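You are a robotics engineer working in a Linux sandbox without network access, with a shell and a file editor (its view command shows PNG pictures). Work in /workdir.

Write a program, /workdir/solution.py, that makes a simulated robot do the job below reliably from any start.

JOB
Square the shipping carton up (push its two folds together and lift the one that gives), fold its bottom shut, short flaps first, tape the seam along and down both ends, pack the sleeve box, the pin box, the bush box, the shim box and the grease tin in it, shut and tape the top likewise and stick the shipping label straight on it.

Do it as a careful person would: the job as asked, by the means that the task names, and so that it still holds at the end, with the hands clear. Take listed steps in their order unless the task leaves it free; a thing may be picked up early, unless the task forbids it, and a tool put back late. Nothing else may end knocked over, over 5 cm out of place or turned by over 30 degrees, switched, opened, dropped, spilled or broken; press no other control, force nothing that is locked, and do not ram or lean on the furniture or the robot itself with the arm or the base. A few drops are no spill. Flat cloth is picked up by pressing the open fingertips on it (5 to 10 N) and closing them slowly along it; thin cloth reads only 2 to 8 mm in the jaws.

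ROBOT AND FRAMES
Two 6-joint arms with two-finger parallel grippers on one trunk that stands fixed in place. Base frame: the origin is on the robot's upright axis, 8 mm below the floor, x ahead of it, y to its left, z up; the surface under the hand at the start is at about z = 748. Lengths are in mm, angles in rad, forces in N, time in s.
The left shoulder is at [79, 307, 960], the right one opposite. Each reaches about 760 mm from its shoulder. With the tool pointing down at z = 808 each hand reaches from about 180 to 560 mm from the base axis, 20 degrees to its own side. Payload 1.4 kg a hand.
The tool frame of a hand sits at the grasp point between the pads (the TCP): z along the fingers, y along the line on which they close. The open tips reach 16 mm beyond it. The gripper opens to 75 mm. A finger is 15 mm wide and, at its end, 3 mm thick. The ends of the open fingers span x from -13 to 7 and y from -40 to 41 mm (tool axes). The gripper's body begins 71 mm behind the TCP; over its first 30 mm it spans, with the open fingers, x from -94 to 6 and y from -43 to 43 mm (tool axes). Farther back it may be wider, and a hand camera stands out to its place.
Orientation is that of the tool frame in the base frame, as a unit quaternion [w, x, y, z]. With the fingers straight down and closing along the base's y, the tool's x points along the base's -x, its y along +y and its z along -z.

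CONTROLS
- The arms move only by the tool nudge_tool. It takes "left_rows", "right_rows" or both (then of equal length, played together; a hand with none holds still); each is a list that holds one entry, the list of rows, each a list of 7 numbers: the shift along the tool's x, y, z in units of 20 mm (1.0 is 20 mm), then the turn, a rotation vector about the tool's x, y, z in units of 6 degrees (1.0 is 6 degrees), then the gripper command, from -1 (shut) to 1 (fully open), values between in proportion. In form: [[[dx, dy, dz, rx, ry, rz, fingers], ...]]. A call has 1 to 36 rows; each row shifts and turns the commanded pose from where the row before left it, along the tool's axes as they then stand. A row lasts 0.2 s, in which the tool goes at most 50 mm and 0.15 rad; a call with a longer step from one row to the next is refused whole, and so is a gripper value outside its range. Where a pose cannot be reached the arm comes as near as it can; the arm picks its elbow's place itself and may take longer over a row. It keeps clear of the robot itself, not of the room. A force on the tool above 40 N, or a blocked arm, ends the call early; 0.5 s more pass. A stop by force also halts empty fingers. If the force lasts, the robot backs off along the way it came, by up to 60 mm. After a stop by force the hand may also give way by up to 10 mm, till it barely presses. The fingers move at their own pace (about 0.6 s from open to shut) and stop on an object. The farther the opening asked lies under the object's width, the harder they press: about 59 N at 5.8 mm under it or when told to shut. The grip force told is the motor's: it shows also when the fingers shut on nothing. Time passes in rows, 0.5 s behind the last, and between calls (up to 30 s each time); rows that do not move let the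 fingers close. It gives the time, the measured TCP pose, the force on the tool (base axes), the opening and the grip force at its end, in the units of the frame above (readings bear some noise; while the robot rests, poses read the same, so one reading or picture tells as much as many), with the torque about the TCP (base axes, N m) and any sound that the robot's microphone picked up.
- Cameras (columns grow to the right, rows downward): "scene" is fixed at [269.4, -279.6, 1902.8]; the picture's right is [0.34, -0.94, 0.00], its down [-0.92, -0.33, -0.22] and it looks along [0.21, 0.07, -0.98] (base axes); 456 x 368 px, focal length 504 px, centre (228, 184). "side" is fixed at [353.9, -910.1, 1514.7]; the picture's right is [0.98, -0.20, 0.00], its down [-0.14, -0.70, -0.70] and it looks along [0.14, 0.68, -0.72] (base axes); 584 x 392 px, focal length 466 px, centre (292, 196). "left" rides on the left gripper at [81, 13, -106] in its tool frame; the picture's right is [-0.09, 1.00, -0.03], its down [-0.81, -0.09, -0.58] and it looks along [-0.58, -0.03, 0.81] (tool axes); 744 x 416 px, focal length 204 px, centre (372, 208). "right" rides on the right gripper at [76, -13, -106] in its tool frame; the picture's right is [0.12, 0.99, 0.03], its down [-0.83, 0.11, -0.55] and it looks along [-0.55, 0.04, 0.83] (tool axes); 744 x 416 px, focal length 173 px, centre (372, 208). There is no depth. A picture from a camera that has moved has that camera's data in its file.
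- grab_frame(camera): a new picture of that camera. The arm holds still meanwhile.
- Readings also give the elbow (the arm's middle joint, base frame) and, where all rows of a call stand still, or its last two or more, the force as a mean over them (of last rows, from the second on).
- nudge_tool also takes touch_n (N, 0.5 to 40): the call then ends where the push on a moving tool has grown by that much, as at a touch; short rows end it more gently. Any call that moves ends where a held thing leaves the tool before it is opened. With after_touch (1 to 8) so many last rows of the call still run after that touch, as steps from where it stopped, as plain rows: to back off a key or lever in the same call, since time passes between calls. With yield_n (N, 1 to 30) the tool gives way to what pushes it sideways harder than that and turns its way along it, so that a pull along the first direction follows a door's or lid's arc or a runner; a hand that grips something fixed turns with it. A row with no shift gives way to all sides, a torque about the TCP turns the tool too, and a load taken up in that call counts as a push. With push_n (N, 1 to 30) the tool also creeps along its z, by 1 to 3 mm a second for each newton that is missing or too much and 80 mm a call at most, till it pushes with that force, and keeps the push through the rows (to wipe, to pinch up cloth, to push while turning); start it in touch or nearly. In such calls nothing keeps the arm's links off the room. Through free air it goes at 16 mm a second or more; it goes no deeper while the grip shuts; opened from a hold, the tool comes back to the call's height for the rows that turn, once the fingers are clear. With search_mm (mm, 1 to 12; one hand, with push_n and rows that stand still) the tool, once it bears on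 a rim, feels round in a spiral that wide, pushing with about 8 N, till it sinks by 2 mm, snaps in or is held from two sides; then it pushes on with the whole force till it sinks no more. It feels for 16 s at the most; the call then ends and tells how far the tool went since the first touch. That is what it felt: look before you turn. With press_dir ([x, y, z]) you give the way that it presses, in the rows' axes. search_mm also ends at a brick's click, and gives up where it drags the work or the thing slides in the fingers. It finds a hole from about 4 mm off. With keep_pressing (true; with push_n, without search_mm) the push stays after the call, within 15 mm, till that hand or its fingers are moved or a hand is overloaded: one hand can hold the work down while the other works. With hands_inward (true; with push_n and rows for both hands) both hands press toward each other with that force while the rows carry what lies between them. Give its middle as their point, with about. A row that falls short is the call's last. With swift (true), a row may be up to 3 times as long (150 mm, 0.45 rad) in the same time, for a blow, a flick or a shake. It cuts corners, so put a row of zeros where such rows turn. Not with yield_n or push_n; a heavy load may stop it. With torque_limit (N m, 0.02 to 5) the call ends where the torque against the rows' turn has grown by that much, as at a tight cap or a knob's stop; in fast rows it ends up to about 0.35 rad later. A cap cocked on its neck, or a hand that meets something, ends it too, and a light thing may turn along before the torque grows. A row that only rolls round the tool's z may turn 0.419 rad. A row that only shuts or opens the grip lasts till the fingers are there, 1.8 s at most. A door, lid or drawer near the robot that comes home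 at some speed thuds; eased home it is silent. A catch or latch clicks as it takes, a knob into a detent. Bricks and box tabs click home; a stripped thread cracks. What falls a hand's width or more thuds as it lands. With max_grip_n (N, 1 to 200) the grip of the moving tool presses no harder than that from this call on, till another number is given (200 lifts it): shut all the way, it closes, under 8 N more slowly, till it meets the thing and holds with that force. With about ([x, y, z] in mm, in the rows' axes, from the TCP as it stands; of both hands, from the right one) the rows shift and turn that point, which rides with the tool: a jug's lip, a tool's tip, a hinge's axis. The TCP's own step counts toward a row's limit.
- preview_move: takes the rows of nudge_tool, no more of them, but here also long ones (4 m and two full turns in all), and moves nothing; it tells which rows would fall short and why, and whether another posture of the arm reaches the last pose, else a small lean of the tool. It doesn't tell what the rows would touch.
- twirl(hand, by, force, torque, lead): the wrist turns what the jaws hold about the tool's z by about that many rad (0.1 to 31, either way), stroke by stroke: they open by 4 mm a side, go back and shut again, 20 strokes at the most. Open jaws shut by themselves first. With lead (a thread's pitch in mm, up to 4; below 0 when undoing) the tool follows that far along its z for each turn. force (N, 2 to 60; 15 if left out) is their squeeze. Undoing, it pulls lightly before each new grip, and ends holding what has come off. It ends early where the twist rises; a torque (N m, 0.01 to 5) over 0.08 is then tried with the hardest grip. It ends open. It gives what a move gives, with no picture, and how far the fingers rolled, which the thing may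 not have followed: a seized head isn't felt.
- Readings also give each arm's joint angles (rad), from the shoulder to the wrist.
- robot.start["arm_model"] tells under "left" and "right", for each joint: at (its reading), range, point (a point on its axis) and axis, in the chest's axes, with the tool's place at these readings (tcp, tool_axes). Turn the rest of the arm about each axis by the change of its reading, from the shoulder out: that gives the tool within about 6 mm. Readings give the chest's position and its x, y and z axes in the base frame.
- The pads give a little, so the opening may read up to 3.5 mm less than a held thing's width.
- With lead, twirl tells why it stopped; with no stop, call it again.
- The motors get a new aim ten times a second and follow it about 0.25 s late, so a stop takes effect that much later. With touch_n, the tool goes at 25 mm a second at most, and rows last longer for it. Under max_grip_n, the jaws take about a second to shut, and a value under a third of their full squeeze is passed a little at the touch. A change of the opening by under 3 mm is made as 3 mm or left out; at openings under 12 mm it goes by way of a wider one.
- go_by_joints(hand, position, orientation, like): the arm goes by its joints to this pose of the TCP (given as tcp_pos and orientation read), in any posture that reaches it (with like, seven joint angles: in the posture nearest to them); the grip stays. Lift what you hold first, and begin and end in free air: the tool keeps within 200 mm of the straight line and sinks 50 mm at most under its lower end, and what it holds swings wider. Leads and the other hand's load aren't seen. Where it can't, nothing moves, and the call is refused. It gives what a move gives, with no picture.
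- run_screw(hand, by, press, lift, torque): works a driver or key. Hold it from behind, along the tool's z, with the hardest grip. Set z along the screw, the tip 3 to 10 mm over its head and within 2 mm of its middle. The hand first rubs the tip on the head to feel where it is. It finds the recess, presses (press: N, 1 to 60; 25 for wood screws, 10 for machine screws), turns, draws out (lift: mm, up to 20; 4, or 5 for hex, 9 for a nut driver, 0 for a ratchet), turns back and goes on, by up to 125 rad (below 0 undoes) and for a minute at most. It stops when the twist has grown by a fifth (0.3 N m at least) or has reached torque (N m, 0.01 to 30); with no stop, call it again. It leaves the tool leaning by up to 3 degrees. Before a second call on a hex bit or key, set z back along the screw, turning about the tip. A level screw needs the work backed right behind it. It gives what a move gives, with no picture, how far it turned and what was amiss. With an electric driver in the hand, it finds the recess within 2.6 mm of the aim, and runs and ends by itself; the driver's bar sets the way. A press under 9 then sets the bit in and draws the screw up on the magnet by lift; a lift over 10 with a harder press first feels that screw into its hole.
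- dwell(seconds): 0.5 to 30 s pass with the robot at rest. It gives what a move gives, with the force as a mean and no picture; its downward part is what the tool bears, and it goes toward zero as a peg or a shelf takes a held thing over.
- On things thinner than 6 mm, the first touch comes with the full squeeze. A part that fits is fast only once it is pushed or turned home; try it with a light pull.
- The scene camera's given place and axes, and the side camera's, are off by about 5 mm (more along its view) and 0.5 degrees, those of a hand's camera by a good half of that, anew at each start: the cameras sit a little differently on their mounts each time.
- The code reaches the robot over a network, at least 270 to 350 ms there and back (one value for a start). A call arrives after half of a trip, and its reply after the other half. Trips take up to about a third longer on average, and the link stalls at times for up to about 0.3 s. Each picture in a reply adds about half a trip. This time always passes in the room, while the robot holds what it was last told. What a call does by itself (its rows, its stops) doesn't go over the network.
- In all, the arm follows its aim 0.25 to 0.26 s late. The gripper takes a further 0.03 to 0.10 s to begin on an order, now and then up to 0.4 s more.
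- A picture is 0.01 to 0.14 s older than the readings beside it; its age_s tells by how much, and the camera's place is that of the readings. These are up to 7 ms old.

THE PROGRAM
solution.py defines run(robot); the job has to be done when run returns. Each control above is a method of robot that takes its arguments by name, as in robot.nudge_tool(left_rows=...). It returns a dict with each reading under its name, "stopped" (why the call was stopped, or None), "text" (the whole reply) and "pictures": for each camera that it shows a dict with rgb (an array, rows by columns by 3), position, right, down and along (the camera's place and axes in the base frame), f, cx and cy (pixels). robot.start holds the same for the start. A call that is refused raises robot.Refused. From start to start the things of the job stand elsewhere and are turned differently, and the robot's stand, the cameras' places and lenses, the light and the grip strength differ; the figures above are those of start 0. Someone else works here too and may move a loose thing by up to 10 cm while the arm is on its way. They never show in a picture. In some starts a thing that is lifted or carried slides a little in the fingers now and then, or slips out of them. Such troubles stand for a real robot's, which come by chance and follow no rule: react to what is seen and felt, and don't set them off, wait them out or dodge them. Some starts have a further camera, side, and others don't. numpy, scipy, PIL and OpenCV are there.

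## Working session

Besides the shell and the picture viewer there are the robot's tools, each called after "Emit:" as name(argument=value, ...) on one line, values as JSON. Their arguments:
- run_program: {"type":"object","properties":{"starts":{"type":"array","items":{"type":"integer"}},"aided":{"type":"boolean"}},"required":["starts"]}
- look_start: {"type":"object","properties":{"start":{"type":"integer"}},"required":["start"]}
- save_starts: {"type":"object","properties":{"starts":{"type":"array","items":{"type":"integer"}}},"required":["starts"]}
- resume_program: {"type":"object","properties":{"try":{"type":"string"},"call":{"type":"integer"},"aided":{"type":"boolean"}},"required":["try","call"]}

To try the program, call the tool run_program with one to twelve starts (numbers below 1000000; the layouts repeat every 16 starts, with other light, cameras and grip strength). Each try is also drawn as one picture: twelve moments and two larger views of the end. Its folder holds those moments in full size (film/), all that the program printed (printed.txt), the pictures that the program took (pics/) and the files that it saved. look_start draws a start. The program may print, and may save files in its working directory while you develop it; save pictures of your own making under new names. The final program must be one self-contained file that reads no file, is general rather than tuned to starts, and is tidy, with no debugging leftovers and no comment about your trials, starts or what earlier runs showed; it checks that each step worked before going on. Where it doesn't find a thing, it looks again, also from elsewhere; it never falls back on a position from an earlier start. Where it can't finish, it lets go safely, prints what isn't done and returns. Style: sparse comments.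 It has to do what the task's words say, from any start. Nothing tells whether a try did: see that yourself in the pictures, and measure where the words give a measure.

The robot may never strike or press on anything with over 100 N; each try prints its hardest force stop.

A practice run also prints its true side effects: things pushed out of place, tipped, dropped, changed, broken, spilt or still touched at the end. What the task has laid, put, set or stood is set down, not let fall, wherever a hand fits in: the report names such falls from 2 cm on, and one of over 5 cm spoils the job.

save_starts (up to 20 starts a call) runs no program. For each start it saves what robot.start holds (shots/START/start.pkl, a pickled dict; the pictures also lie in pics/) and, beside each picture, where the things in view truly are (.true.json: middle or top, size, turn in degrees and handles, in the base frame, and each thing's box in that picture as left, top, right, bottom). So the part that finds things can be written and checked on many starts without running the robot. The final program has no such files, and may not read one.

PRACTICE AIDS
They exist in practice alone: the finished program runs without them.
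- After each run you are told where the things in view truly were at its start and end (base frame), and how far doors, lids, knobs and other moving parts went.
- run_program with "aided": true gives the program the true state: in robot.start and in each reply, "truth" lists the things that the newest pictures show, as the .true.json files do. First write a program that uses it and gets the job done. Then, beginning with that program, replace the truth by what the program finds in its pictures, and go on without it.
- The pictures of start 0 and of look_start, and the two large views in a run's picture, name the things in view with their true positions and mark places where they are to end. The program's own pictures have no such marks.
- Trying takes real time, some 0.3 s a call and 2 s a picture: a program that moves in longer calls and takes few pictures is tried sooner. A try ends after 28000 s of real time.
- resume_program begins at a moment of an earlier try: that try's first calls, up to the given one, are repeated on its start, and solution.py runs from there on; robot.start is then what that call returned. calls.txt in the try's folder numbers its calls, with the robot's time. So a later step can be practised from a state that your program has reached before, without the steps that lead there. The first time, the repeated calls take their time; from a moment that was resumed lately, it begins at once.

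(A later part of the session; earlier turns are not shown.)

```bash
cd /workdir && cat src/sight.py src/handle.py
```

```text
MIDDLE = vec(520, -170, 0)


class Observer(Planner):
    def __init__(self, robot):
        super().__init__(robot)
        self.bench, self.leaflet, self.label, self.gun, self.items = Bench(), Leaflet(), Label(), Gun(), goods()
        self.standing, self.carton = [], None

    def obstacles(self, *without):
        without += self.left.load, self.right.load
        return [body for thing in self.standing if thing not in without for body in thing.bodies()]

    def loose(self):
        return [thing for thing in (self.gun, *self.items)
                if thing in self.standing and thing not in (self.left.load, self.right.load)]

    def view(self, camera):
        """A new picture. Things in whose place it shows bare table have gone astray."""
        view = View(self.rig, camera, self.robot.grab_frame(camera=camera)["pictures"][camera], self.arms[camera].gap)
        for thing in self.loose():
            thing.astray |= evidence([view], thing.top(), thing.colour, TABLE).mean() < -0.55
        return view

    def look_for_strays(self):
        for thing in self.loose():
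            if thing.astray:
                note("ASTRAY", thing.name)
                self.locate(thing)

    def outlooks(self, arm, target, distance, blocks, slant=0.5, count=60):
        """Free postures from which the arm's camera looks down at the target, past the fingers."""
        seat, axes = self.rig.mount[arm.side]
        clearance, chance, found = self.judge(arm, blocks), np.random.default_rng(0), []
        for _ in range(150 * count):
            sight = unit(vec(*chance.normal(0, slant, 2), -1))
            R = frame(sight, chance.normal(size=3)) @ turn(vec(-0.33, 0, 0) + chance.normal(0, 0.06, 3)) @ axes.T
            eye = target - distance * chance.uniform(0.85, 1.2) * sight
            q = self.rig.posture(arm.side, eye - R @ seat, R, exact=False)
            if margin(q) > 0.12 and clearance(q) > 30:
                found.append(q)
                if len(found) == count:
                    break
        return found

    def view_from(self, arm, q, blocks=None):
        self.travel(arm, *self.rig.tool(arm.side, q), blocks=blocks)
        arm.idle = True
        return self.view(arm.side)

    def look_at(self, target, distance):
        """Two views of the target, by both hands where they can."""
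        views = []
        for arm in (self.right, self.left) * 2:
            wanted = len(views) < 2 and not arm.load
            choices = wanted and self.outlooks(arm, target, distance, self.obstacles(), count=15)
            if choices:
                apart = 1.8 * any(view.name == arm.side for view in views)
                views.append(self.view_from(arm, choices[np.abs(cdist([arm.wanted], choices) - apart).argmin()]))
        return views or self.sweep()

    def sweep(self):
        """Pictures of the whole table from high up."""
        if self.standing:
            self.withdraw(self.left, self.right)
        views = []
        for turned, tilt in ((-1, 20), (0, 8), (1, 20)):
            headings = {"left": 33 * turned - 16, "right": 40 * turned - 3}
            self.swing(**{side: (vec(60, -300 * SIGN[side], 1000 + 2 * tilt) + 290 * level(heading),
                                 hand(level(0.6 * heading), tilt), 0) for side, heading in headings.items()})
            views += [self.view(side) for side in SIGN]
        self.left.idle = self.right.idle = True
        return views

    def calibrate(self):
        """Looks at the flat carton from many postures, and learns from its outline where the hands truly are."""
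        rig, views = self.rig, self.sweep()
        for side in SIGN:
            rig.learn_tints([view for view in views if view.name == side])
        grid = level_grid(MIDDLE + rig.table * EZ, 600, 10)
        _, *flat = match(evidence(views, grid, *CARTON_RIM), grid, flat_carton((0, 0, 0)), np.arange(-175, 0, 5) * DEG)
        prior, reaches = (rig.state, rig.weight), (30, 30, 25, 20, 12, 8, 5, 3, 2.5, 2.5)
        flat, seen = fit(views, flat_carton, flat, (30, 30, 0.1), CARTON_RIM, reaches, True)
        if seen < 0.4:
            raise Failure("the flat carton is not to be seen")
        self.find(self.bench, views, reach=1100)
        self.find(self.leaflet, views)
        blocks = [*(self.bench.bodies() + 90 * EZ), *(self.leaflet.bodies() - 30 * EX)]
        middle = flat_carton(flat).mean((0, 1)) + rig.table * EZ
        for arm in (self.right, self.left):
            choices = np.array(self.outlooks(arm, middle, 330, blocks, 0.6, 150))
            picked = [choices[0]]
            while len(picked) < 10:
                picked.append(choices[cdist(choices, picked, w=(9, 2, 1, 1, 1, 0.4)).min(1).argmax()])
            while picked:
                views.append(self.view_from(arm, picked.pop(cdist([arm.wanted], picked).argmin()), blocks))
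            self.withdraw(arm)
        rig.state, rig.weight = prior
        flat, seen = fit(views, flat_carton, flat, (30, 30, 0.1), CARTON_RIM, reaches, True)
        note("flat", flat / (1, 1, DEG), round(seen, 2), round(rig.table, 1))
        R = turn(flat[2] * EZ)
        self.carton = Carton(vec(*flat[:2], rig.table) + R @ vec(75, 0, 6.3), R)
        return views

    def survey(self):
        prior = self.rig.state, self.rig.weight
        for _ in range(3):
            self.rig.state, self.rig.weight = prior
            views = self.calibrate()
            latest = copy.copy(self.carton)
            stayed = latest.track(views[-2:])
            note("stayed", round(stayed, 2), latest.p - self.carton.p)
            if stayed > 0.5 and np.linalg.norm(latest.p - self.carton.p) < 5:
                break
        self.standing.append(self.carton)
        self.find(self.bench, views, reach=1100)
        for thing in (self.leaflet, self.label, self.gun, *self.items):
            if not self.find(thing, views):
                self.locate(thing)

    def find(self, thing, views, centre=MIDDLE, reach=700):
        def allowed(grid):
            if thing is self.bench:
                return True
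            balls = np.c_[grid.reshape(-1, 3)[:, :2], np.full((grid.size // 3, 2), (self.rig.table + 13, 12))]
            free = Room(self.obstacles(thing)).distances(balls).reshape(grid.shape[:2]) > 0
            return free & (self.bench.inland(grid) > 0)

        guesses = []
        for yaws in np.array_split(thing.yaws, thing.guesses):
            guess = copy.copy(thing)
            guess.scale = 1.0
            guesses.append((guess.seek(views, centre, reach, allowed, yaws),
                            guess.track(views, 0.04 * (thing in self.items)), guess))
        if len(guesses) > 4: note("  guesses", np.round([g[:2] for g in guesses], 2).tolist())
        score, seen, best = max(guesses, key=lambda guess: sum(guess[:2]))
        vars(thing).update(vars(best), astray=False)
        note(" ", thing.name, vec(*thing.p[:2], turn_of(thing.R)[2] / DEG), f"{score:.2f} {seen:.2f} {thing.scale:.3f}")
        found = score > 0.15 and seen > 0.28 or thing is self.bench
        if found and thing not in self.standing:
            self.standing.append(thing)
        return found

    def locate(self, thing):
        """Looks for a thing round its last place, and then over the whole table."""
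        last = thing.p
        for distance, reach in ((260, 140), (380, 300)):
            if self.find(thing, self.look_at(last, distance), last, reach):
                return
        if not self.find(thing, self.sweep()):
            raise Failure(f"the {thing.name} is not to be found")

    def watch(self, *others, **doubts):
        """Finds the carton in the state that it should have, or in one of the others."""
        for distance in (330, 420):
            views = self.look_at(self.carton.p, distance)
            guesses = [copy.copy(carton) for carton in (self.carton, self.carton, *others)]
            for guess in guesses[1:]:
                guess.seek(views)
            seen = [guess.track(views, **doubts) + 0.03 * (guess is guesses[0]) for guess in guesses]
            best = guesses[np.argmax(seen)]
            note("watch", best.p, (best.p - self.carton.p)[:2], round(turn_of(best.R @ self.carton.R.T)[2] / DEG, 1), round(best.opening / DEG, 1), (best.flaps[best.upper] / DEG).round(), np.round(seen, 2).tolist(), ang("w"))
            if max(seen) > 0.45:
                return vars(self.carton).update(vars(best))
        raise Failure("the carton is not to be made out")
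def persistent(step):
    """Repeats a step with a thing that was moved or has slipped."""
    def repeat(self, thing, *arguments, **options):
        for left in range(4, -1, -1):
            try:
                return step(self, thing, *arguments, **options)
            except Missed as trouble:
                note("MISSED", trouble)
                self.recover(thing)
                if not left:
                    raise Failure(trouble)
    return repeat


def cubes(balls):
    return list(balls[:, None, :3] + (2 * CORNERS - 1) * balls[:, None, 3:])


class Handler(Observer):
    reserved, rehearsing = (), False

    def fixtures(self):
        return [*self.bench.bodies(), *self.leaflet.bodies(), *self.label.bodies()]

    def arrange(self, plan, low, high, what, path=(), least=0.0):
        """Chooses the style of a plan, and moves things aside that cramp it or lie in the carton's path."""
        if self.rehearsing:
            raise Rehearsal(plan, low, high)
        self.clear(path)
        found = self.search(plan, low, high, self.obstacles(self.carton), (0.7, 0.5, 0.35))
        if found[0] < 0.5:
            free = self.search(plan, low, high, self.fixtures())
            if free[0] >= least and (free[0] > found[0] + 0.15 or found[0] < least):
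                self.clear([*path, *cubes(np.vstack([self.swept(plan(*free[1:]), side) for side in SIGN]))])
                found = free
        return self.adopt(plan, found, what, least)

    def site(self, carton, step, low, high, enough=0.55, wish=lambda *way: 1):
        """The least shift and turn (degrees) of an imagined carton that gives a step room."""
        ghost, fixtures, solid = copy.copy(self), self.fixtures(), carton.solid()
        ghost.carton, ghost.rehearsing = carton, True
        try:
            step(ghost)
        except Rehearsal as rehearsal:
            plan, *ranges = rehearsal.args

        def elsewhere(x, y, yaw, *style):
            R = turn(yaw * DEG * EZ)
            p = carton.p + (x, y, 0) - R @ carton.p
            yield 0.8 - math.hypot(x, y, 4 * yaw) / 500
            yield wish(x, y, yaw)
            if x or y or yaw:
                yield (Room(fixtures[1:]).distance(placed(solid, p, R)) - 5) / 15
                yield (self.bench.inland(p + R @ carton.p) - 84) / 15
            for step in plan(*style):
                if isinstance(step, tuple):
                    poses = {side: (p + R @ pose[0], R @ pose[1], *pose[2:]) for side, pose in step[1].items()}
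                    step = p + np.reshape(step[0], (-1, 8, 3)) @ R.T, poses
                yield step

        if wish(0, 0, 0) >= enough and self.search(plan, *ranges, fixtures, (enough, enough))[0] >= enough:
            return np.zeros(3)
        found = self.search(elsewhere, (*low, *ranges[0]), (*high, *ranges[1]), fixtures, (0.5, 0.4, 0.3, 0.2))
        note("site", vec(*found[1:4]), round(found[0], 2))
        return vec(*found[1:4])

    def clear(self, blocks, spared=None, **options):
        self.look_for_strays()
        for thing in self.loose():
            if len(blocks) and thing is not spared and Room(blocks).distance(thing.solid()) < 12:
                self.set_aside(thing, blocks, **options)

    def set_aside(self, thing, blocks=(), **options):
        zone = Room(blocks, self.reserved)
        self.carry(thing, lambda place: [(zone.distance(place.solid()) - 12) / 25], **options)

    def approach(self, arm, place, hold):
        for up in (50, 0):
            yield place.bodies()[1:], {arm.side: place.held(hold, place.wide, up)}

    def confirm(self, arm, thing):
        expected = thing.p
        seen = thing.track([self.view(arm.side)])
        note("  hover", round(seen, 2), thing.p - expected)
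        if seen < 0.2 or np.linalg.norm(thing.p - expected) > 15:
            raise Missed(f"the {thing.name} has moved")

    def take(self, arm, thing, hold):
        self.travel(arm, *thing.held(hold, thing.wide, 50))
        self.confirm(arm, thing)
        self.go(arm, thing.held(hold, thing.wide, 24), speed=60, rest=1)
        self.settle(arm, within=2)
        if self.go(arm, thing.held(hold, thing.wide), speed=50, rest=1) or arm.p[2] > arm.aim[0][2] + 8:
            raise Missed(f"the fingers do not get round the {thing.name}")
        note("  down", arm.p - arm.aim[0])
        self.settle(arm, within=2)
        self.grip(arm, 0, rest=6, max_grip_n=thing.grip)
        if abs(arm.gap - thing.width) > 7:
            raise Missed(f"the {thing.name} is not between the fingers")
        p, R = arm.aim
        arm.load, arm.hold, arm.burden = thing, hold, (thing.weight, (thing.bodies().mean((0, 1)) - p) @ R)
        arm.carried = placed(thing.balls, -hold[0] @ hold[1], hold[1].T)
        self.go(arm, at(p + 25 * EZ), speed=50, rest=1)
        note("  took", round(arm.gap - thing.width, 1), arm.p - arm.aim[0], inhand(arm))

    def check_hold(self, arm):
        arm.hold = arm.load.seat(self.view(arm.side), arm.p, arm.R, arm.hold)

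    def put(self, arm, goal, opening):
        self.go(arm, goal.held(arm.hold, 0, 10), speed=60, rest=1)
        if arm.p[2] < arm.aim[0][2] + 14:
            self.settle(arm, within=2)
            self.go(arm, goal.held(arm.hold, 0, -2), speed=20)
        arm.load.p, arm.load.R = goal.p, goal.R
        arm.unload()
        self.go(arm, at(), rest=1)
        note("  put", arm.p - arm.aim[0])
        self.release(arm, opening)
        self.go(arm, at(arm.aim[0] + 42 * EZ), speed=60)
        arm.idle = True

    def recover(self, thing):
        for arm in self.arms.values():
            if arm.load is thing and arm.gap < thing.width - 9:
                arm.unload()
                thing.p = vec(*arm.p[:2], self.rig.table)
            elif not arm.idle and not arm.load and arm.p[2] < self.rig.table + 55:
                self.release(arm, thing.wide)
                self.go(arm, at(arm.aim[0] + 45 * EZ), speed=60)
        for arm in self.arms.values():
            self.go(arm, at(push=NO_PUSH))
            arm.idle, arm.edge = True, FINGER_EDGE
        if thing not in (self.left.load, self.right.load):
            self.locate(thing)

    @persistent
    def carry(self, thing, wish, more=((), ()), near=None, leeway=(300, 480, 180), insist=True):
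        """Moves a thing to a free place on the table at which the wish, a plan with more style, is comfortable."""
        self.look_for_strays()
        others, near = Room(self.obstacles(thing, self.bench)), near or thing

        def spot(x, y, yaw):
            return thing.moved(vec(near.p[0] + x, near.p[1] + y, self.rig.table), turn(yaw * DEG * EZ) @ near.R)

        def pick(*grip):
            yield 0.92 - 0.65 * math.sqrt(abs(grip[2]) / thing.holds[1][2])
            if not arm.load:
                yield from self.approach(arm, thing, thing.hold(*grip))

        def plan(tilt, heading, lean, x, y, yaw, *style):
            goal = spot(x, y, yaw)
            yield 1.05 - math.hypot(x, y) / 1000
            yield (self.bench.inland(goal.bodies()).min() - 3) / 20
            yield (others.distance(goal.solid()) - 8) / 15
            yield from wish(goal, *style)
            yield from self.approach(arm, goal, arm.hold if arm.load else thing.hold(tilt, heading, lean))
            yield from pick(tilt, heading, lean)

        arms, reached = sorted(self.arms.values(), key=lambda arm: SIGN[arm.side] * (thing.p[1] + 120)), False
        for arm in [arm for arm in arms if arm.load is thing] or [arm for arm in arms if not arm.load]:
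            low, high = (*thing.holds[0], *-vec(*leeway), *more[0]), (*thing.holds[1], *leeway, *more[1])
            carried, arm.carried = arm.carried, np.zeros((0, 4))
            found = self.search(pick, *thing.holds, self.obstacles(thing), (0.2, 0.2))
            if found[0] >= 0.2:
                reached, found = True, self.search(plan, low, high, self.obstacles(thing))
            arm.carried = carried
            if reached and found[0] < 0.2: note("cannot", thing.name + arm.side, round(found[0], 2))
            if found[0] >= 0.2:
                break
        else:
            if insist and not arm.load:
                self.clear(self.reserved if reached else cubes(thing.solid() + (0, 0, 0, 25)), thing, insist=False)
                thing.holds = thing.awkward_holds or thing.holds
                return self.carry(thing, wish, more, near, leeway, False)
            raise NoRoom(f"there is no room to move the {thing.name}")
        style = self.adopt(plan, found, f"move the {thing.name}")
        goal = spot(*style[3:6])
        if not arm.load:
            self.take(arm, thing, thing.hold(*style[:3]))
        self.travel(arm, *goal.held(arm.hold, 0, 40))
        self.check_hold(arm)
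        self.put(arm, goal, thing.wide)

    def fetch(self, thing, hold, headings, blocks=()):
        """Takes a thing with the right hand; where it lies awkwardly it is first moved, to beyond the blocks."""
        zone = Room(blocks, self.carton.bodies())

        def pick(place, heading):
            yield from self.approach(self.right, place, hold(heading))

        def wish(place, heading):
            yield (zone.distance(place.solid()) - 12) / 25
            yield from pick(place, heading)

        plan, more = functools.partial(pick, thing), (headings[:1], headings[1:])
        for attempt in range(3):
            found = self.search(plan, *more, self.obstacles(thing))
            if found[0] > 0.15 or attempt == 2:
                break
            self.carry(thing, wish, more)
        heading, = self.adopt(plan, found, f"take the {thing.name}")
        self.take(self.right, thing, hold(heading))

    def put_back(self, thing, home):
        def wish(place, *grip):
            for end in (place, home):
                yield from self.approach(self.right, end, thing.hold(*grip))

        restore = functools.partial(self.carry, thing, lambda place: [], near=home, leeway=(12, 12, 7), insist=False)
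        try:
            restore()
        except NoRoom:
            self.carry(thing, wish, thing.holds)
            restore()

    def let_go(self):
        """Sets down what is held and takes the hands away."""
        regardless = contextlib.suppress(Failure, self.robot.Refused)
        for arm in self.arms.values():
            with regardless:
                self.go(arm, at(push=NO_PUSH))
            arm.idle, arm.edge = True, FINGER_EDGE
        for arm in self.arms.values():
            with regardless:
                if arm.load:
                    self.set_aside(arm.load)
            with regardless:
                if self.standing:
                    self.withdraw(arm)
```

```bash
cd /workdir && ls runs/102_start97 runs/102_start104; head -40 runs/102_start104/log.txt | cut -c1-200
```

```text
runs/102_start104:
calls.txt
d
film
film.png
log.txt
mark_fail.pkl
pics
printed.txt
solution.py
text.txt
trace.pkl

runs/102_start97:
calls.txt
d
film
film.png
log.txt
mark_fail.pkl
mark_lay_out.pkl
mark_prepare.pkl
mark_shut.pkl
mark_square.pkl
mark_stand_up.pkl
pics
printed.txt
solution.py
text.txt
trace.pkl
  table [-320.  160.  -10.] 0.07 0.00 1.000
  leaflet [ -23.6 -221.6 -128. ] 0.38 0.02 1.000
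flat [ 538.5 -102.1 -105.3] 0.9 742.2
stayed 0.86 [-1.1 -1.3 -0.1]
  table [-350.  925.   -2.] 0.00 0.00 1.000
  leaflet [-150.3  269.6  -85.4] 0.05 0.03 1.000
SHORT 52  row 24 (row 24: the arm would meet the robot's body; short by 20.0 mm and 0.052 rad)
travel again right True 113 32
SHORT 55  row 2 (row 2: the arm would meet the robot's body; short by 8.0 mm and 0.07 rad)
travel again right True 111 32
SHORT 58  row 2 (row 2: the arm would meet the robot's body; short by 9.0 mm and 0.07 rad)
travel again right True 109 32
FAIL prepare ['prepare:2396', 'survey:1261', 'locate:1290', 'look_at:1201', 'view_from:1189', 'travel:844'] Failure('the right arm finds no free way to [-198.  144.  809.]')
== fail call 60 t 120 
```

View /workdir/runs/102_start104/film.png

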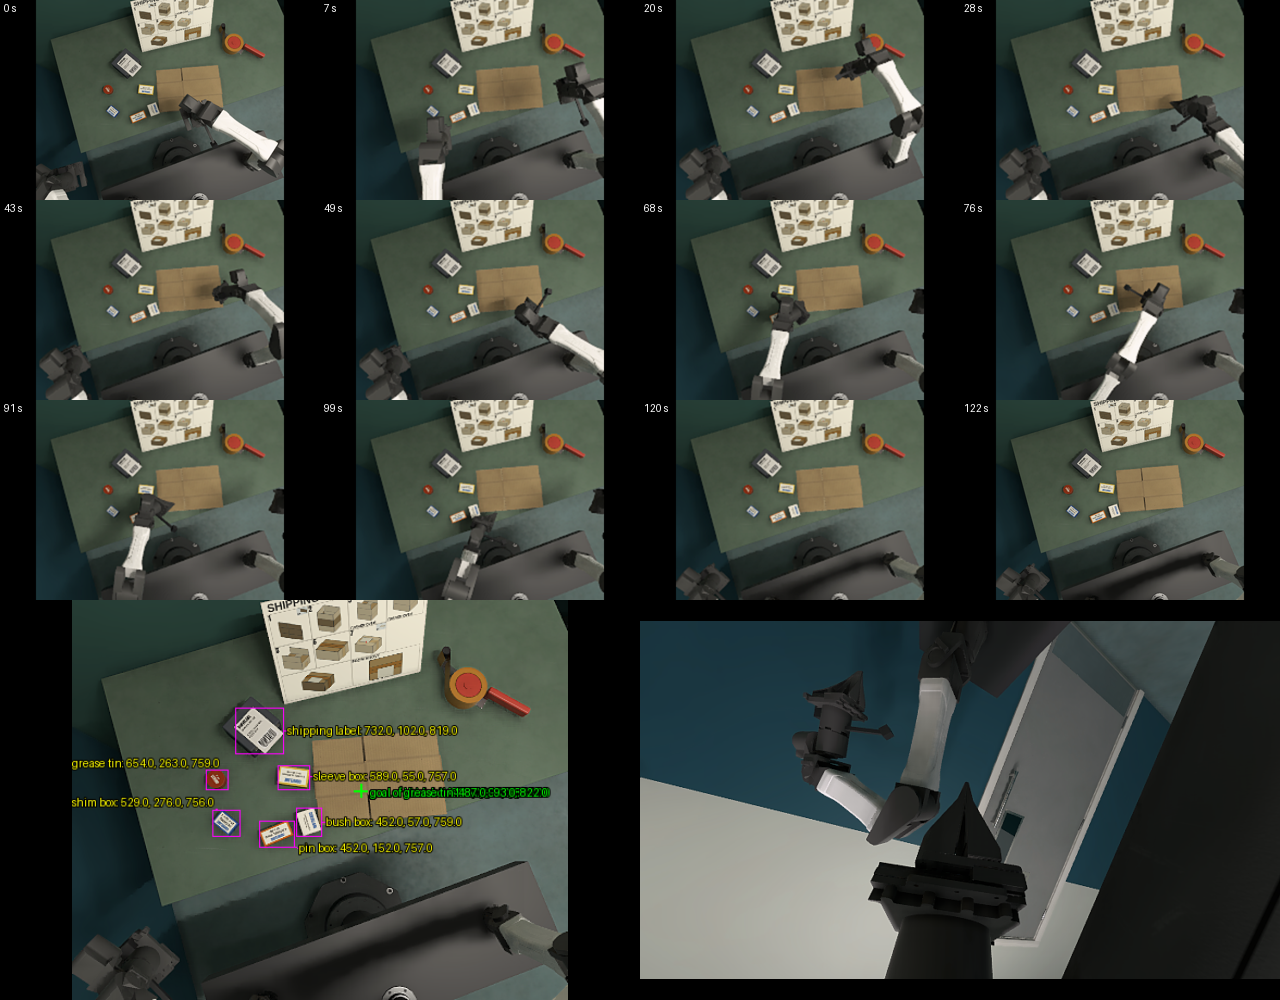

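View /workdir/runs/102_start97/film.png

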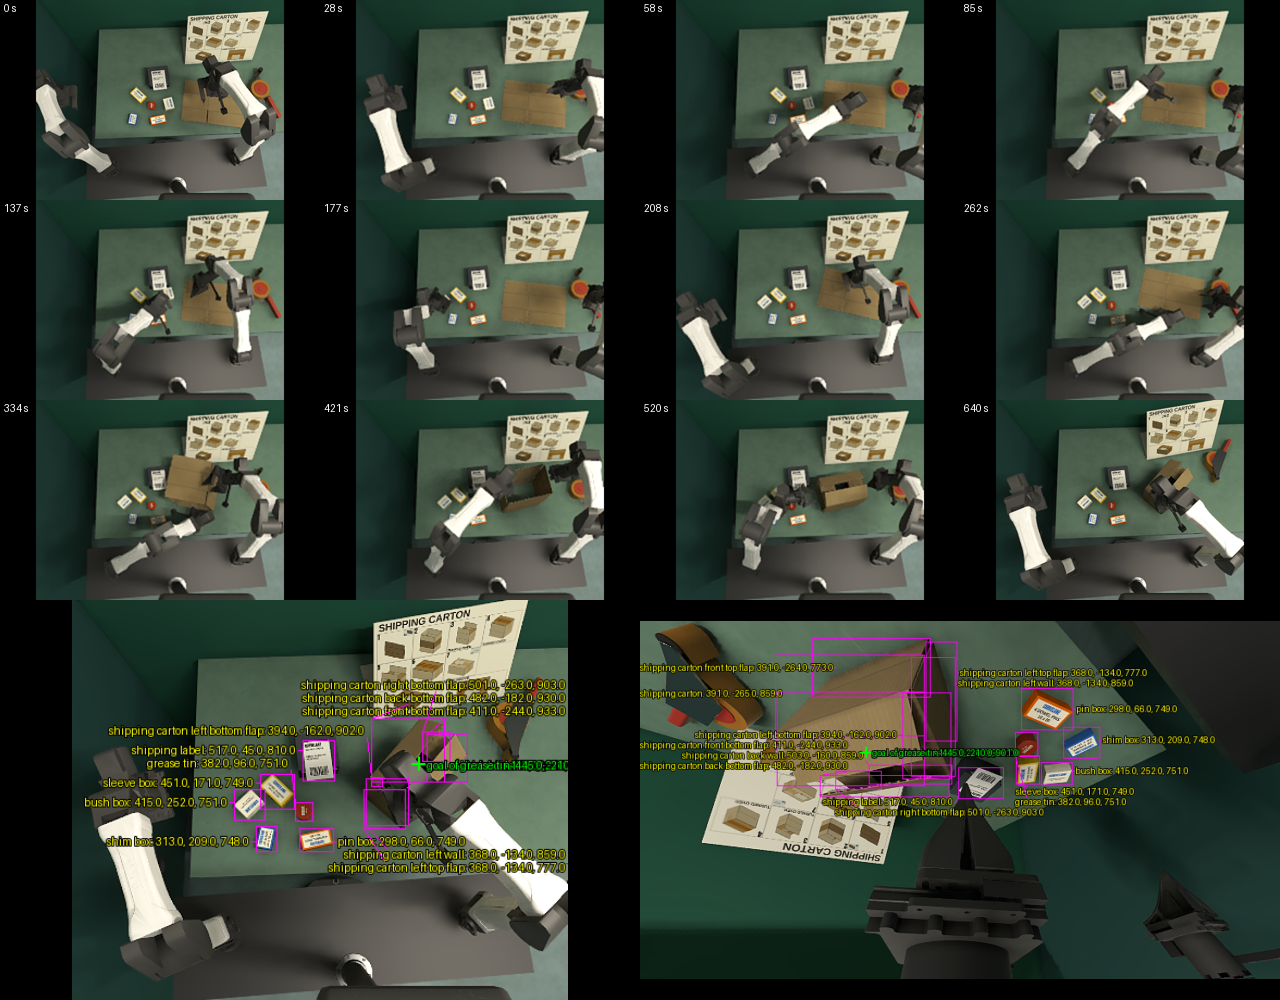

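```bash
cd /workdir && cat src/vision.py; cat runs/102_start97/printed.txt | tail; ls runs/102_start104/d | head -20
```

```text
VIEW_SLACK = [0.8] * 3 + [0.004] * 3
CORNERS = np.array([[i, j, k] for i in (0, 1) for j in (0, 1) for k in (0, 1)], float)
FINGER_CORNERS = np.array([(7, 3, 14), (-3, 0, 14), (-50, 0, -38), (-50, 0, -70), (7, 0, -70), (0, 30, -58)])
BROWN, TABLE, ROOM, PALE, DARK, YELLOW, ORANGE, RED, BLUE = (1 << k for k in range(9))


def block(origin, a, b, c):
    return origin + CORNERS @ np.array([a, b, c])


def camera_pose(picture):
    U, _, V = np.linalg.svd(np.array([picture["right"], picture["down"], picture["along"]]).T)
    return vec(*picture["position"]), U @ V


def cluster(values, centre, radii=(0.18, 0.12, 0.08, 0.06)):
    for radius in radii:
        near = values[np.abs(values - centre) < radius]
        if len(near) > 100:
            centre = complex(np.median(near.real), np.median(near.imag))
    return centre


class Rig:
    """Estimates of the joints' offsets, the seats and tints of the cameras, and the table's height."""

    PART = {"left": slice(0, 17), "right": slice(17, 34)}

    def __init__(self, start):
        self.mount, self.tints = {}, dict.fromkeys(self.PART, (0.01 - 0.06j, 0.2 - 0.34j, -0.24 - 0.23j))
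        for side in SIGN:
            p, R = forward(side, np.delete(start[side + "_joint angles"], 2))
            eye, axes = camera_pose(start["pictures"][side])
            self.mount[side] = R.T @ (eye - p), R.T @ axes
        arm = [0.02, 0.03, 0.04, 0.06, 0.03, 0.035, 3, 3, 4, 0.005, 0.005, 0.005, 4, 3, 3, 0.005, 0.006]
        trunk = np.zeros((5, 35))
        trunk[:, 12:17] = trunk[:, 29:34] = np.diag([12, 5, 5, 0.01, 0.025])
        self.state = np.r_[np.zeros(34), 740.0]
        self.weight = np.linalg.inv(np.diag(vec(*arm, *arm, 8) ** 2) + trunk.T @ trunk)

    @property
    def table(self):
        return self.state[-1]

    def tool(self, side, q, state=None, weight=None):
        """Where the tool truly is at these joint readings."""
        x = (self.state if state is None else state)[self.PART[side]]
        p, R = forward(side, q + x[:6] + GEAR_GIVE * (gravity(side, q) if weight is None else weight))
        lean, foot = turn([x[15], x[16], 0]), vec(60, 0, 900)
        return foot + x[12:15] + lean @ (p - foot), lean @ R

    def forearm(self, side, q):
        x = self.state[self.PART[side]]
        lean, foot = turn([x[15], x[16], 0]), vec(60, 0, 900)
        return placed(arm_balls(side, q + x[:6])[7:-1], foot + x[12:15] - lean @ foot, lean)

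    def posture(self, side, p, R, exact=True):
        """The joint readings at which the tool truly has this pose."""
        x = self.state[self.PART[side]]
        lean, foot = turn([x[15], x[16], 0]), vec(60, 0, 900)
        q = inverse(side, foot + lean.T @ (p - foot - x[12:15]), lean.T @ R) - x[:6]
        return q - GEAR_GIVE * gravity(side, q) if exact else q

    def learn_tints(self, views):
        tint, light = np.array([v.tint for v in views]), np.array([v.light for v in views])
        white, card, table = self.tints[views[0].name]
        self.tints[views[0].name] = (cluster(tint[light > np.percentile(light, 96)], white),
                                     cluster(tint[(light > 40) & (tint.real > 0.08)], card),
                                     cluster(tint[(light > 50) & (tint.real < -0.1) & (tint.imag < -0.08)], table))

    def eye(self, view, state):
        x = state[self.PART[view.name]]
        p, R = self.tool(view.name, view.joints, state, view.weight)
        seat, axes = self.mount[view.name]
        return p + R @ (seat + x[6:9]), R @ turn(x[9:12]) @ axes


class View:
    """A picture from a hand's camera."""

    def __init__(self, rig, name, picture, opening):
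        self.rig, self.name, self.opening = rig, name, opening
        self.f, self.centre = picture["f"], vec(picture["cx"] - 0.5, picture["cy"] - 0.5)
        self.rgb = cv2.GaussianBlur(np.asarray(picture["rgb"], np.float32), (0, 0), 0.7)
        red, green, blue = np.moveaxis(np.log(self.rgb + 6), 2, 0)
        self.tint, self.light = red - green + 1j * (blue - green), self.rgb.mean(2)
        (seat, axes), (eye, sight) = rig.mount[name], camera_pose(picture)
        R = sight @ axes.T
        self.joints = inverse(name, eye - R @ seat, R)
        self.weight = gravity(name, self.joints)
        self.p, self.R = rig.eye(self, rig.state)

    def past_hand(self):
        p, R = self.rig.tool(self.name, self.joints)
        free, finger = np.ones(self.light.shape, np.uint8), FINGER_CORNERS + self.opening / 2 * EY
        for part in (finger, finger * (1, -1, 1), block(vec(-97, -43, -95), 100 * EX, 86 * EY, 28 * EZ)):
            cv2.fillConvexPoly(free, cv2.convexHull(np.rint(self.project(p + part @ R.T)).astype(np.int32)), 0)
        return free

    def colours(self):
        """The colours that each pixel may have, as bits."""
        white, card, table = self.rig.tints[self.name]
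        step, tint = abs(card - white), self.tint - white
        hue, strength, lit = np.angle(tint, deg=True), np.abs(tint) / step, self.light > 22
        green = (np.abs(self.tint - table) < 0.36 * step) & lit
        usual = np.median(self.light[green] if green.mean() > 0.02 else self.light)
        shaded = np.minimum(np.abs(tint - 1.15 * (card - white) - 0.7 * (table - white)),
                            np.abs(tint - 1.55 * (card - white)))
        brown = (np.abs(self.tint - card) < 0.5 * step) | (shaded < 0.4 * step) & (self.light < 0.8 * usual)
        tests = [brown & lit, green, (tint.real < -0.33 * step) & lit | green,
                 (strength < 0.42) & (self.light > usual), (strength < 0.8) & (self.light < 0.75 * usual) & ~green,
                 (np.abs(hue + 84) < 19) & (strength > 1.55), (np.abs(hue + 44) < 25) & (strength > 1.7),
                 (np.abs(hue + 1) < 32) & (strength > 1.2) & ~brown, (np.abs(hue - 135) < 27) & (strength > 1)]
        return sum(test.astype(np.uint16) << k for k, test in enumerate(tests)) * self.past_hand()

    def colours_at(self, pixels):
        index = np.clip(np.rint(pixels), 0, np.array(self.light.shape[::-1]) - 1).astype(int)
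        return self.colours[index[..., 1], index[..., 0]] * self.shows(pixels, 0)

    def project(self, points):
        d = (points - self.p) @ self.R
        return d[..., :2] / np.maximum(d[..., 2:], 5) * self.f + self.centre

    def shows(self, pixels, border=2):
        return ((pixels >= border) & (pixels < np.array(self.rgb.shape[1::-1]) - 1 - border)).all(-1)

    def sample(self, pixels):
        pixels = pixels.astype(np.float32)
        return cv2.remap(self.rgb, pixels[..., 0], pixels[..., 1], cv2.INTER_LINEAR, borderMode=cv2.BORDER_CONSTANT)


def level_grid(centre, reach, cell):
    steps = np.arange(-(reach // cell), reach // cell + 1) * cell
    return centre + steps[None, :, None] * EX + steps[:, None, None] * EY


def evidence(views, points, inside, outside, doubt=1):
    """From 1 where the views show these points in one kind of colour, to -1 for the other."""
    colours = np.array([view.colours_at(view.project(points)) for view in views])
    pro = (colours & inside > 0).sum(0)
    contra = doubt * ((colours & outside > 0) & (colours & inside == 0)).sum(0)
    return ((pro - contra) / (pro + contra + 0.3)).astype(np.float32)


def match(field, grid, bodies, yaws, allowed=True):
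    """The score, place and yaw at which the bodies' footprint stands out best from a field on a level grid."""
    cell = grid[0, 1, 0] - grid[0, 0, 0]
    half = int(max(np.linalg.norm(body[:, :2], axis=1).max() for body in bodies) / cell) + 5
    results = []
    for yaw in yaws:
        inner = np.zeros((2 * half + 1,) * 2, np.uint8)
        for body in bodies:
            corners = np.rint((body @ turn(yaw * EZ).T)[:, :2] / cell + half)
            cv2.fillConvexPoly(inner, cv2.convexHull(corners.astype(np.int32)), 1)
        ring = cv2.dilate(inner, np.ones((7, 7), np.uint8)) - inner
        scores = cv2.filter2D(field, -1, (2 * inner / inner.sum() - ring / ring.sum()) / 3,
                              borderType=cv2.BORDER_CONSTANT)
        best = np.unravel_index(np.where(allowed, scores, -1).argmax(), scores.shape)
        results.append((scores[best], *grid[best][:2], yaw))
    return max(results)


def outline(view, bodies, spacing=5):
    """Points on the common outline of convex bodies: two corners, the share between them and the normal."""
    found, hulls, first = [], [], 0
    for body in bodies:
        pixels = view.project(body)
        depth = (body - view.p) @ view.R[:, 2]
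        a = cv2.convexHull(pixels.astype(np.float32), returnPoints=False)[:, 0]
        b = np.roll(a, -1)
        length = np.linalg.norm(pixels[b] - pixels[a], axis=1) + 1e-9
        normals = (pixels[b] - pixels[a])[:, ::-1] * (1, -1) / length[:, None]
        hulls.append((normals, (normals * pixels[a]).sum(1)))
        for i, j, count, normal in zip(a, b, np.minimum(length / spacing + 0.5, 40).astype(int), normals):
            if min(depth[i], depth[j]) > 5:
                found += [(first + i, first + j, (k + 0.5) / count, *normal) for k in range(count)]
        first += len(body)
    found = np.array(found).reshape(-1, 5)
    pixels = view.project(between(np.vstack(bodies), found)) + vec(0.05, 5)[:, None, None] * found[:, 3:]
    keep = view.shows(pixels[0], 3)
    for normals, distances in hulls:
        keep &= (pixels @ normals.T - distances).max(2).min(0) > 0
    return found[keep]


def between(corners, marks):
    a, b = corners[..., marks[:, 0].astype(int), :], corners[..., marks[:, 1].astype(int), :]
    return a + marks[:, 2:3] * (b - a)


def find_edges(view, pixels, normals, reach, rim):
    """How far along each normal the nearest fitting edge lies, and whether there is one."""
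    steps = np.arange(-math.ceil(reach) - 3, math.ceil(reach) + 3.1, 0.5)
    lines = pixels[:, None] + steps[:, None] * normals[:, None]
    colours, kinds = view.sample(lines), view.colours_at(lines)
    inner, outer = colours[:, :-12], colours[:, 12:]
    slope = ((colours[:, 4:-8] - colours[:, 8:-4]) * (inner - outer)).sum(2)
    slope /= np.linalg.norm(inner - outer, axis=2) + 1
    peak = (kinds[:, 1:-13] & rim[0] > 0) & (kinds[:, 13:-1] & rim[1] > 0) & (kinds[:, 13:-1] & rim[0] == 0)
    peak &= (slope[:, 1:-1] >= slope[:, :-2]) & (slope[:, 1:-1] > slope[:, 2:])
    best = (peak * slope[:, 1:-1] / (1 + (steps[7:-7] / reach) ** 2)).argmax(1)
    rows = np.arange(len(pixels))
    before, top, after = (slope[rows, best + k] for k in range(3))
    return steps[best + 7] + 0.25 * (before - after) / np.minimum(before - 2 * top + after, -1e-3), peak[rows, best]


def fit(views, shape, guess, spread, rim, reaches, learn=False):
    """Fits the parameters of a shape, and with learn the rig's, to its outline; gives them and the share seen."""
    rig, guess = views[0].rig, np.asarray(guess, float)
    size, fixed = len(guess), len(rig.state)
    start = np.r_[rig.state, guess, np.zeros(6 * len(views))]
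    prior = np.diag(np.r_[np.full(fixed, 1e-3), spread, VIEW_SLACK * len(views)] ** -2.0)
    if learn:
        prior[:fixed, :fixed] = rig.weight
    x, own = start.copy(), slice(fixed, fixed + size)
    for reach in reaches:
        table = x[fixed - 1] * EZ
        bodies = [body + table for body in shape(x[own])]
        corners = np.vstack(bodies)
        motion = np.array([0 * corners + EZ] + [(np.vstack(shape(x[own] + d)) + table - corners) / 1e-4
                                                for d in 1e-4 * np.eye(size)])
        systems, seen, expected = [], 0, 1
        for k, view in enumerate(views):
            free = fixed + size + 6 * k + np.arange(6)
            part = np.arange(fixed)[rig.PART[view.name] if learn else slice(0)]
            p, R = rig.eye(view, x)
            nudged = [rig.eye(view, x[:fixed] + 1e-5 * (np.arange(fixed) == i)) for i in part]
            twists = np.reshape([np.r_[p2 - p, (R2 @ R.T)[(2, 0, 1), (1, 2, 0)]] for p2, R2 in nudged], (-1, 6)) / 1e-5
            view.p, view.R = p + x[free[:3]], turn(x[free[3:]]) @ R
            marks = outline(view, bodies)
            if not len(marks):
                continue
            pixels = view.project(between(corners, marks))
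            sides = view.colours_at(pixels + vec(-3, 3)[:, None, None] * marks[:, 3:])
            expected += 0.2 * len(marks) + 0.8 * (sides & (rim[0] | rim[1]) > 0).all(0).sum()
            miss, found = find_edges(view, pixels, marks[:, 3:], reach, rim)
            marks, miss = marks[found], miss[found]
            seen += np.sum(np.abs(miss) < 1.2)
            arm = between(corners, marks) - view.p
            d = arm @ view.R
            pull = np.c_[marks[:, 3:], -(marks[:, 3:] * d[:, :2]).sum(1) / d[:, 2]] * view.f / d[:, 2:] @ view.R.T
            by_eye = -np.c_[pull, np.cross(arm, pull)]
            J = np.c_[by_eye @ twists.T, (between(motion, marks) * pull).sum(2).T, by_eye]
            systems.append((np.r_[part, fixed - 1:fixed + size, free], J, miss))
        step = np.zeros(len(x))
        for scale in (reach, reach / 2, reach / 4, reach / 5):
            H, g = prior.copy(), prior @ (start - x)
            for index, J, miss in systems:
                weight = 1 / (1 + ((miss - J @ step[index]) / scale) ** 2) / max(0.7, reach / 5) ** 2
                H[np.ix_(index, index)] += J.T * weight @ J
                g[index] += J.T @ (weight * miss)
            step = np.linalg.solve(H, g)
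        x += step
    if learn:
        rig.state, rig.weight = x[:fixed], np.linalg.inv(np.linalg.inv(H)[:fixed, :fixed])
    for view in views:
        view.p, view.R = rig.eye(view, rig.state)
    return x[own], seen / expected
0002_left.pkl
0003_right.pkl
0005_left.pkl
0006_right.pkl
0008_left.pkl
0009_right.pkl
0011_right.pkl
0013_right.pkl
0015_right.pkl
0017_right.pkl
0019_right.pkl
0021_right.pkl
0023_right.pkl
0025_right.pkl
0027_right.pkl
0029_right.pkl
0032_left.pkl
0034_left.pkl
0036_left.pkl
0038_left.pkl
```

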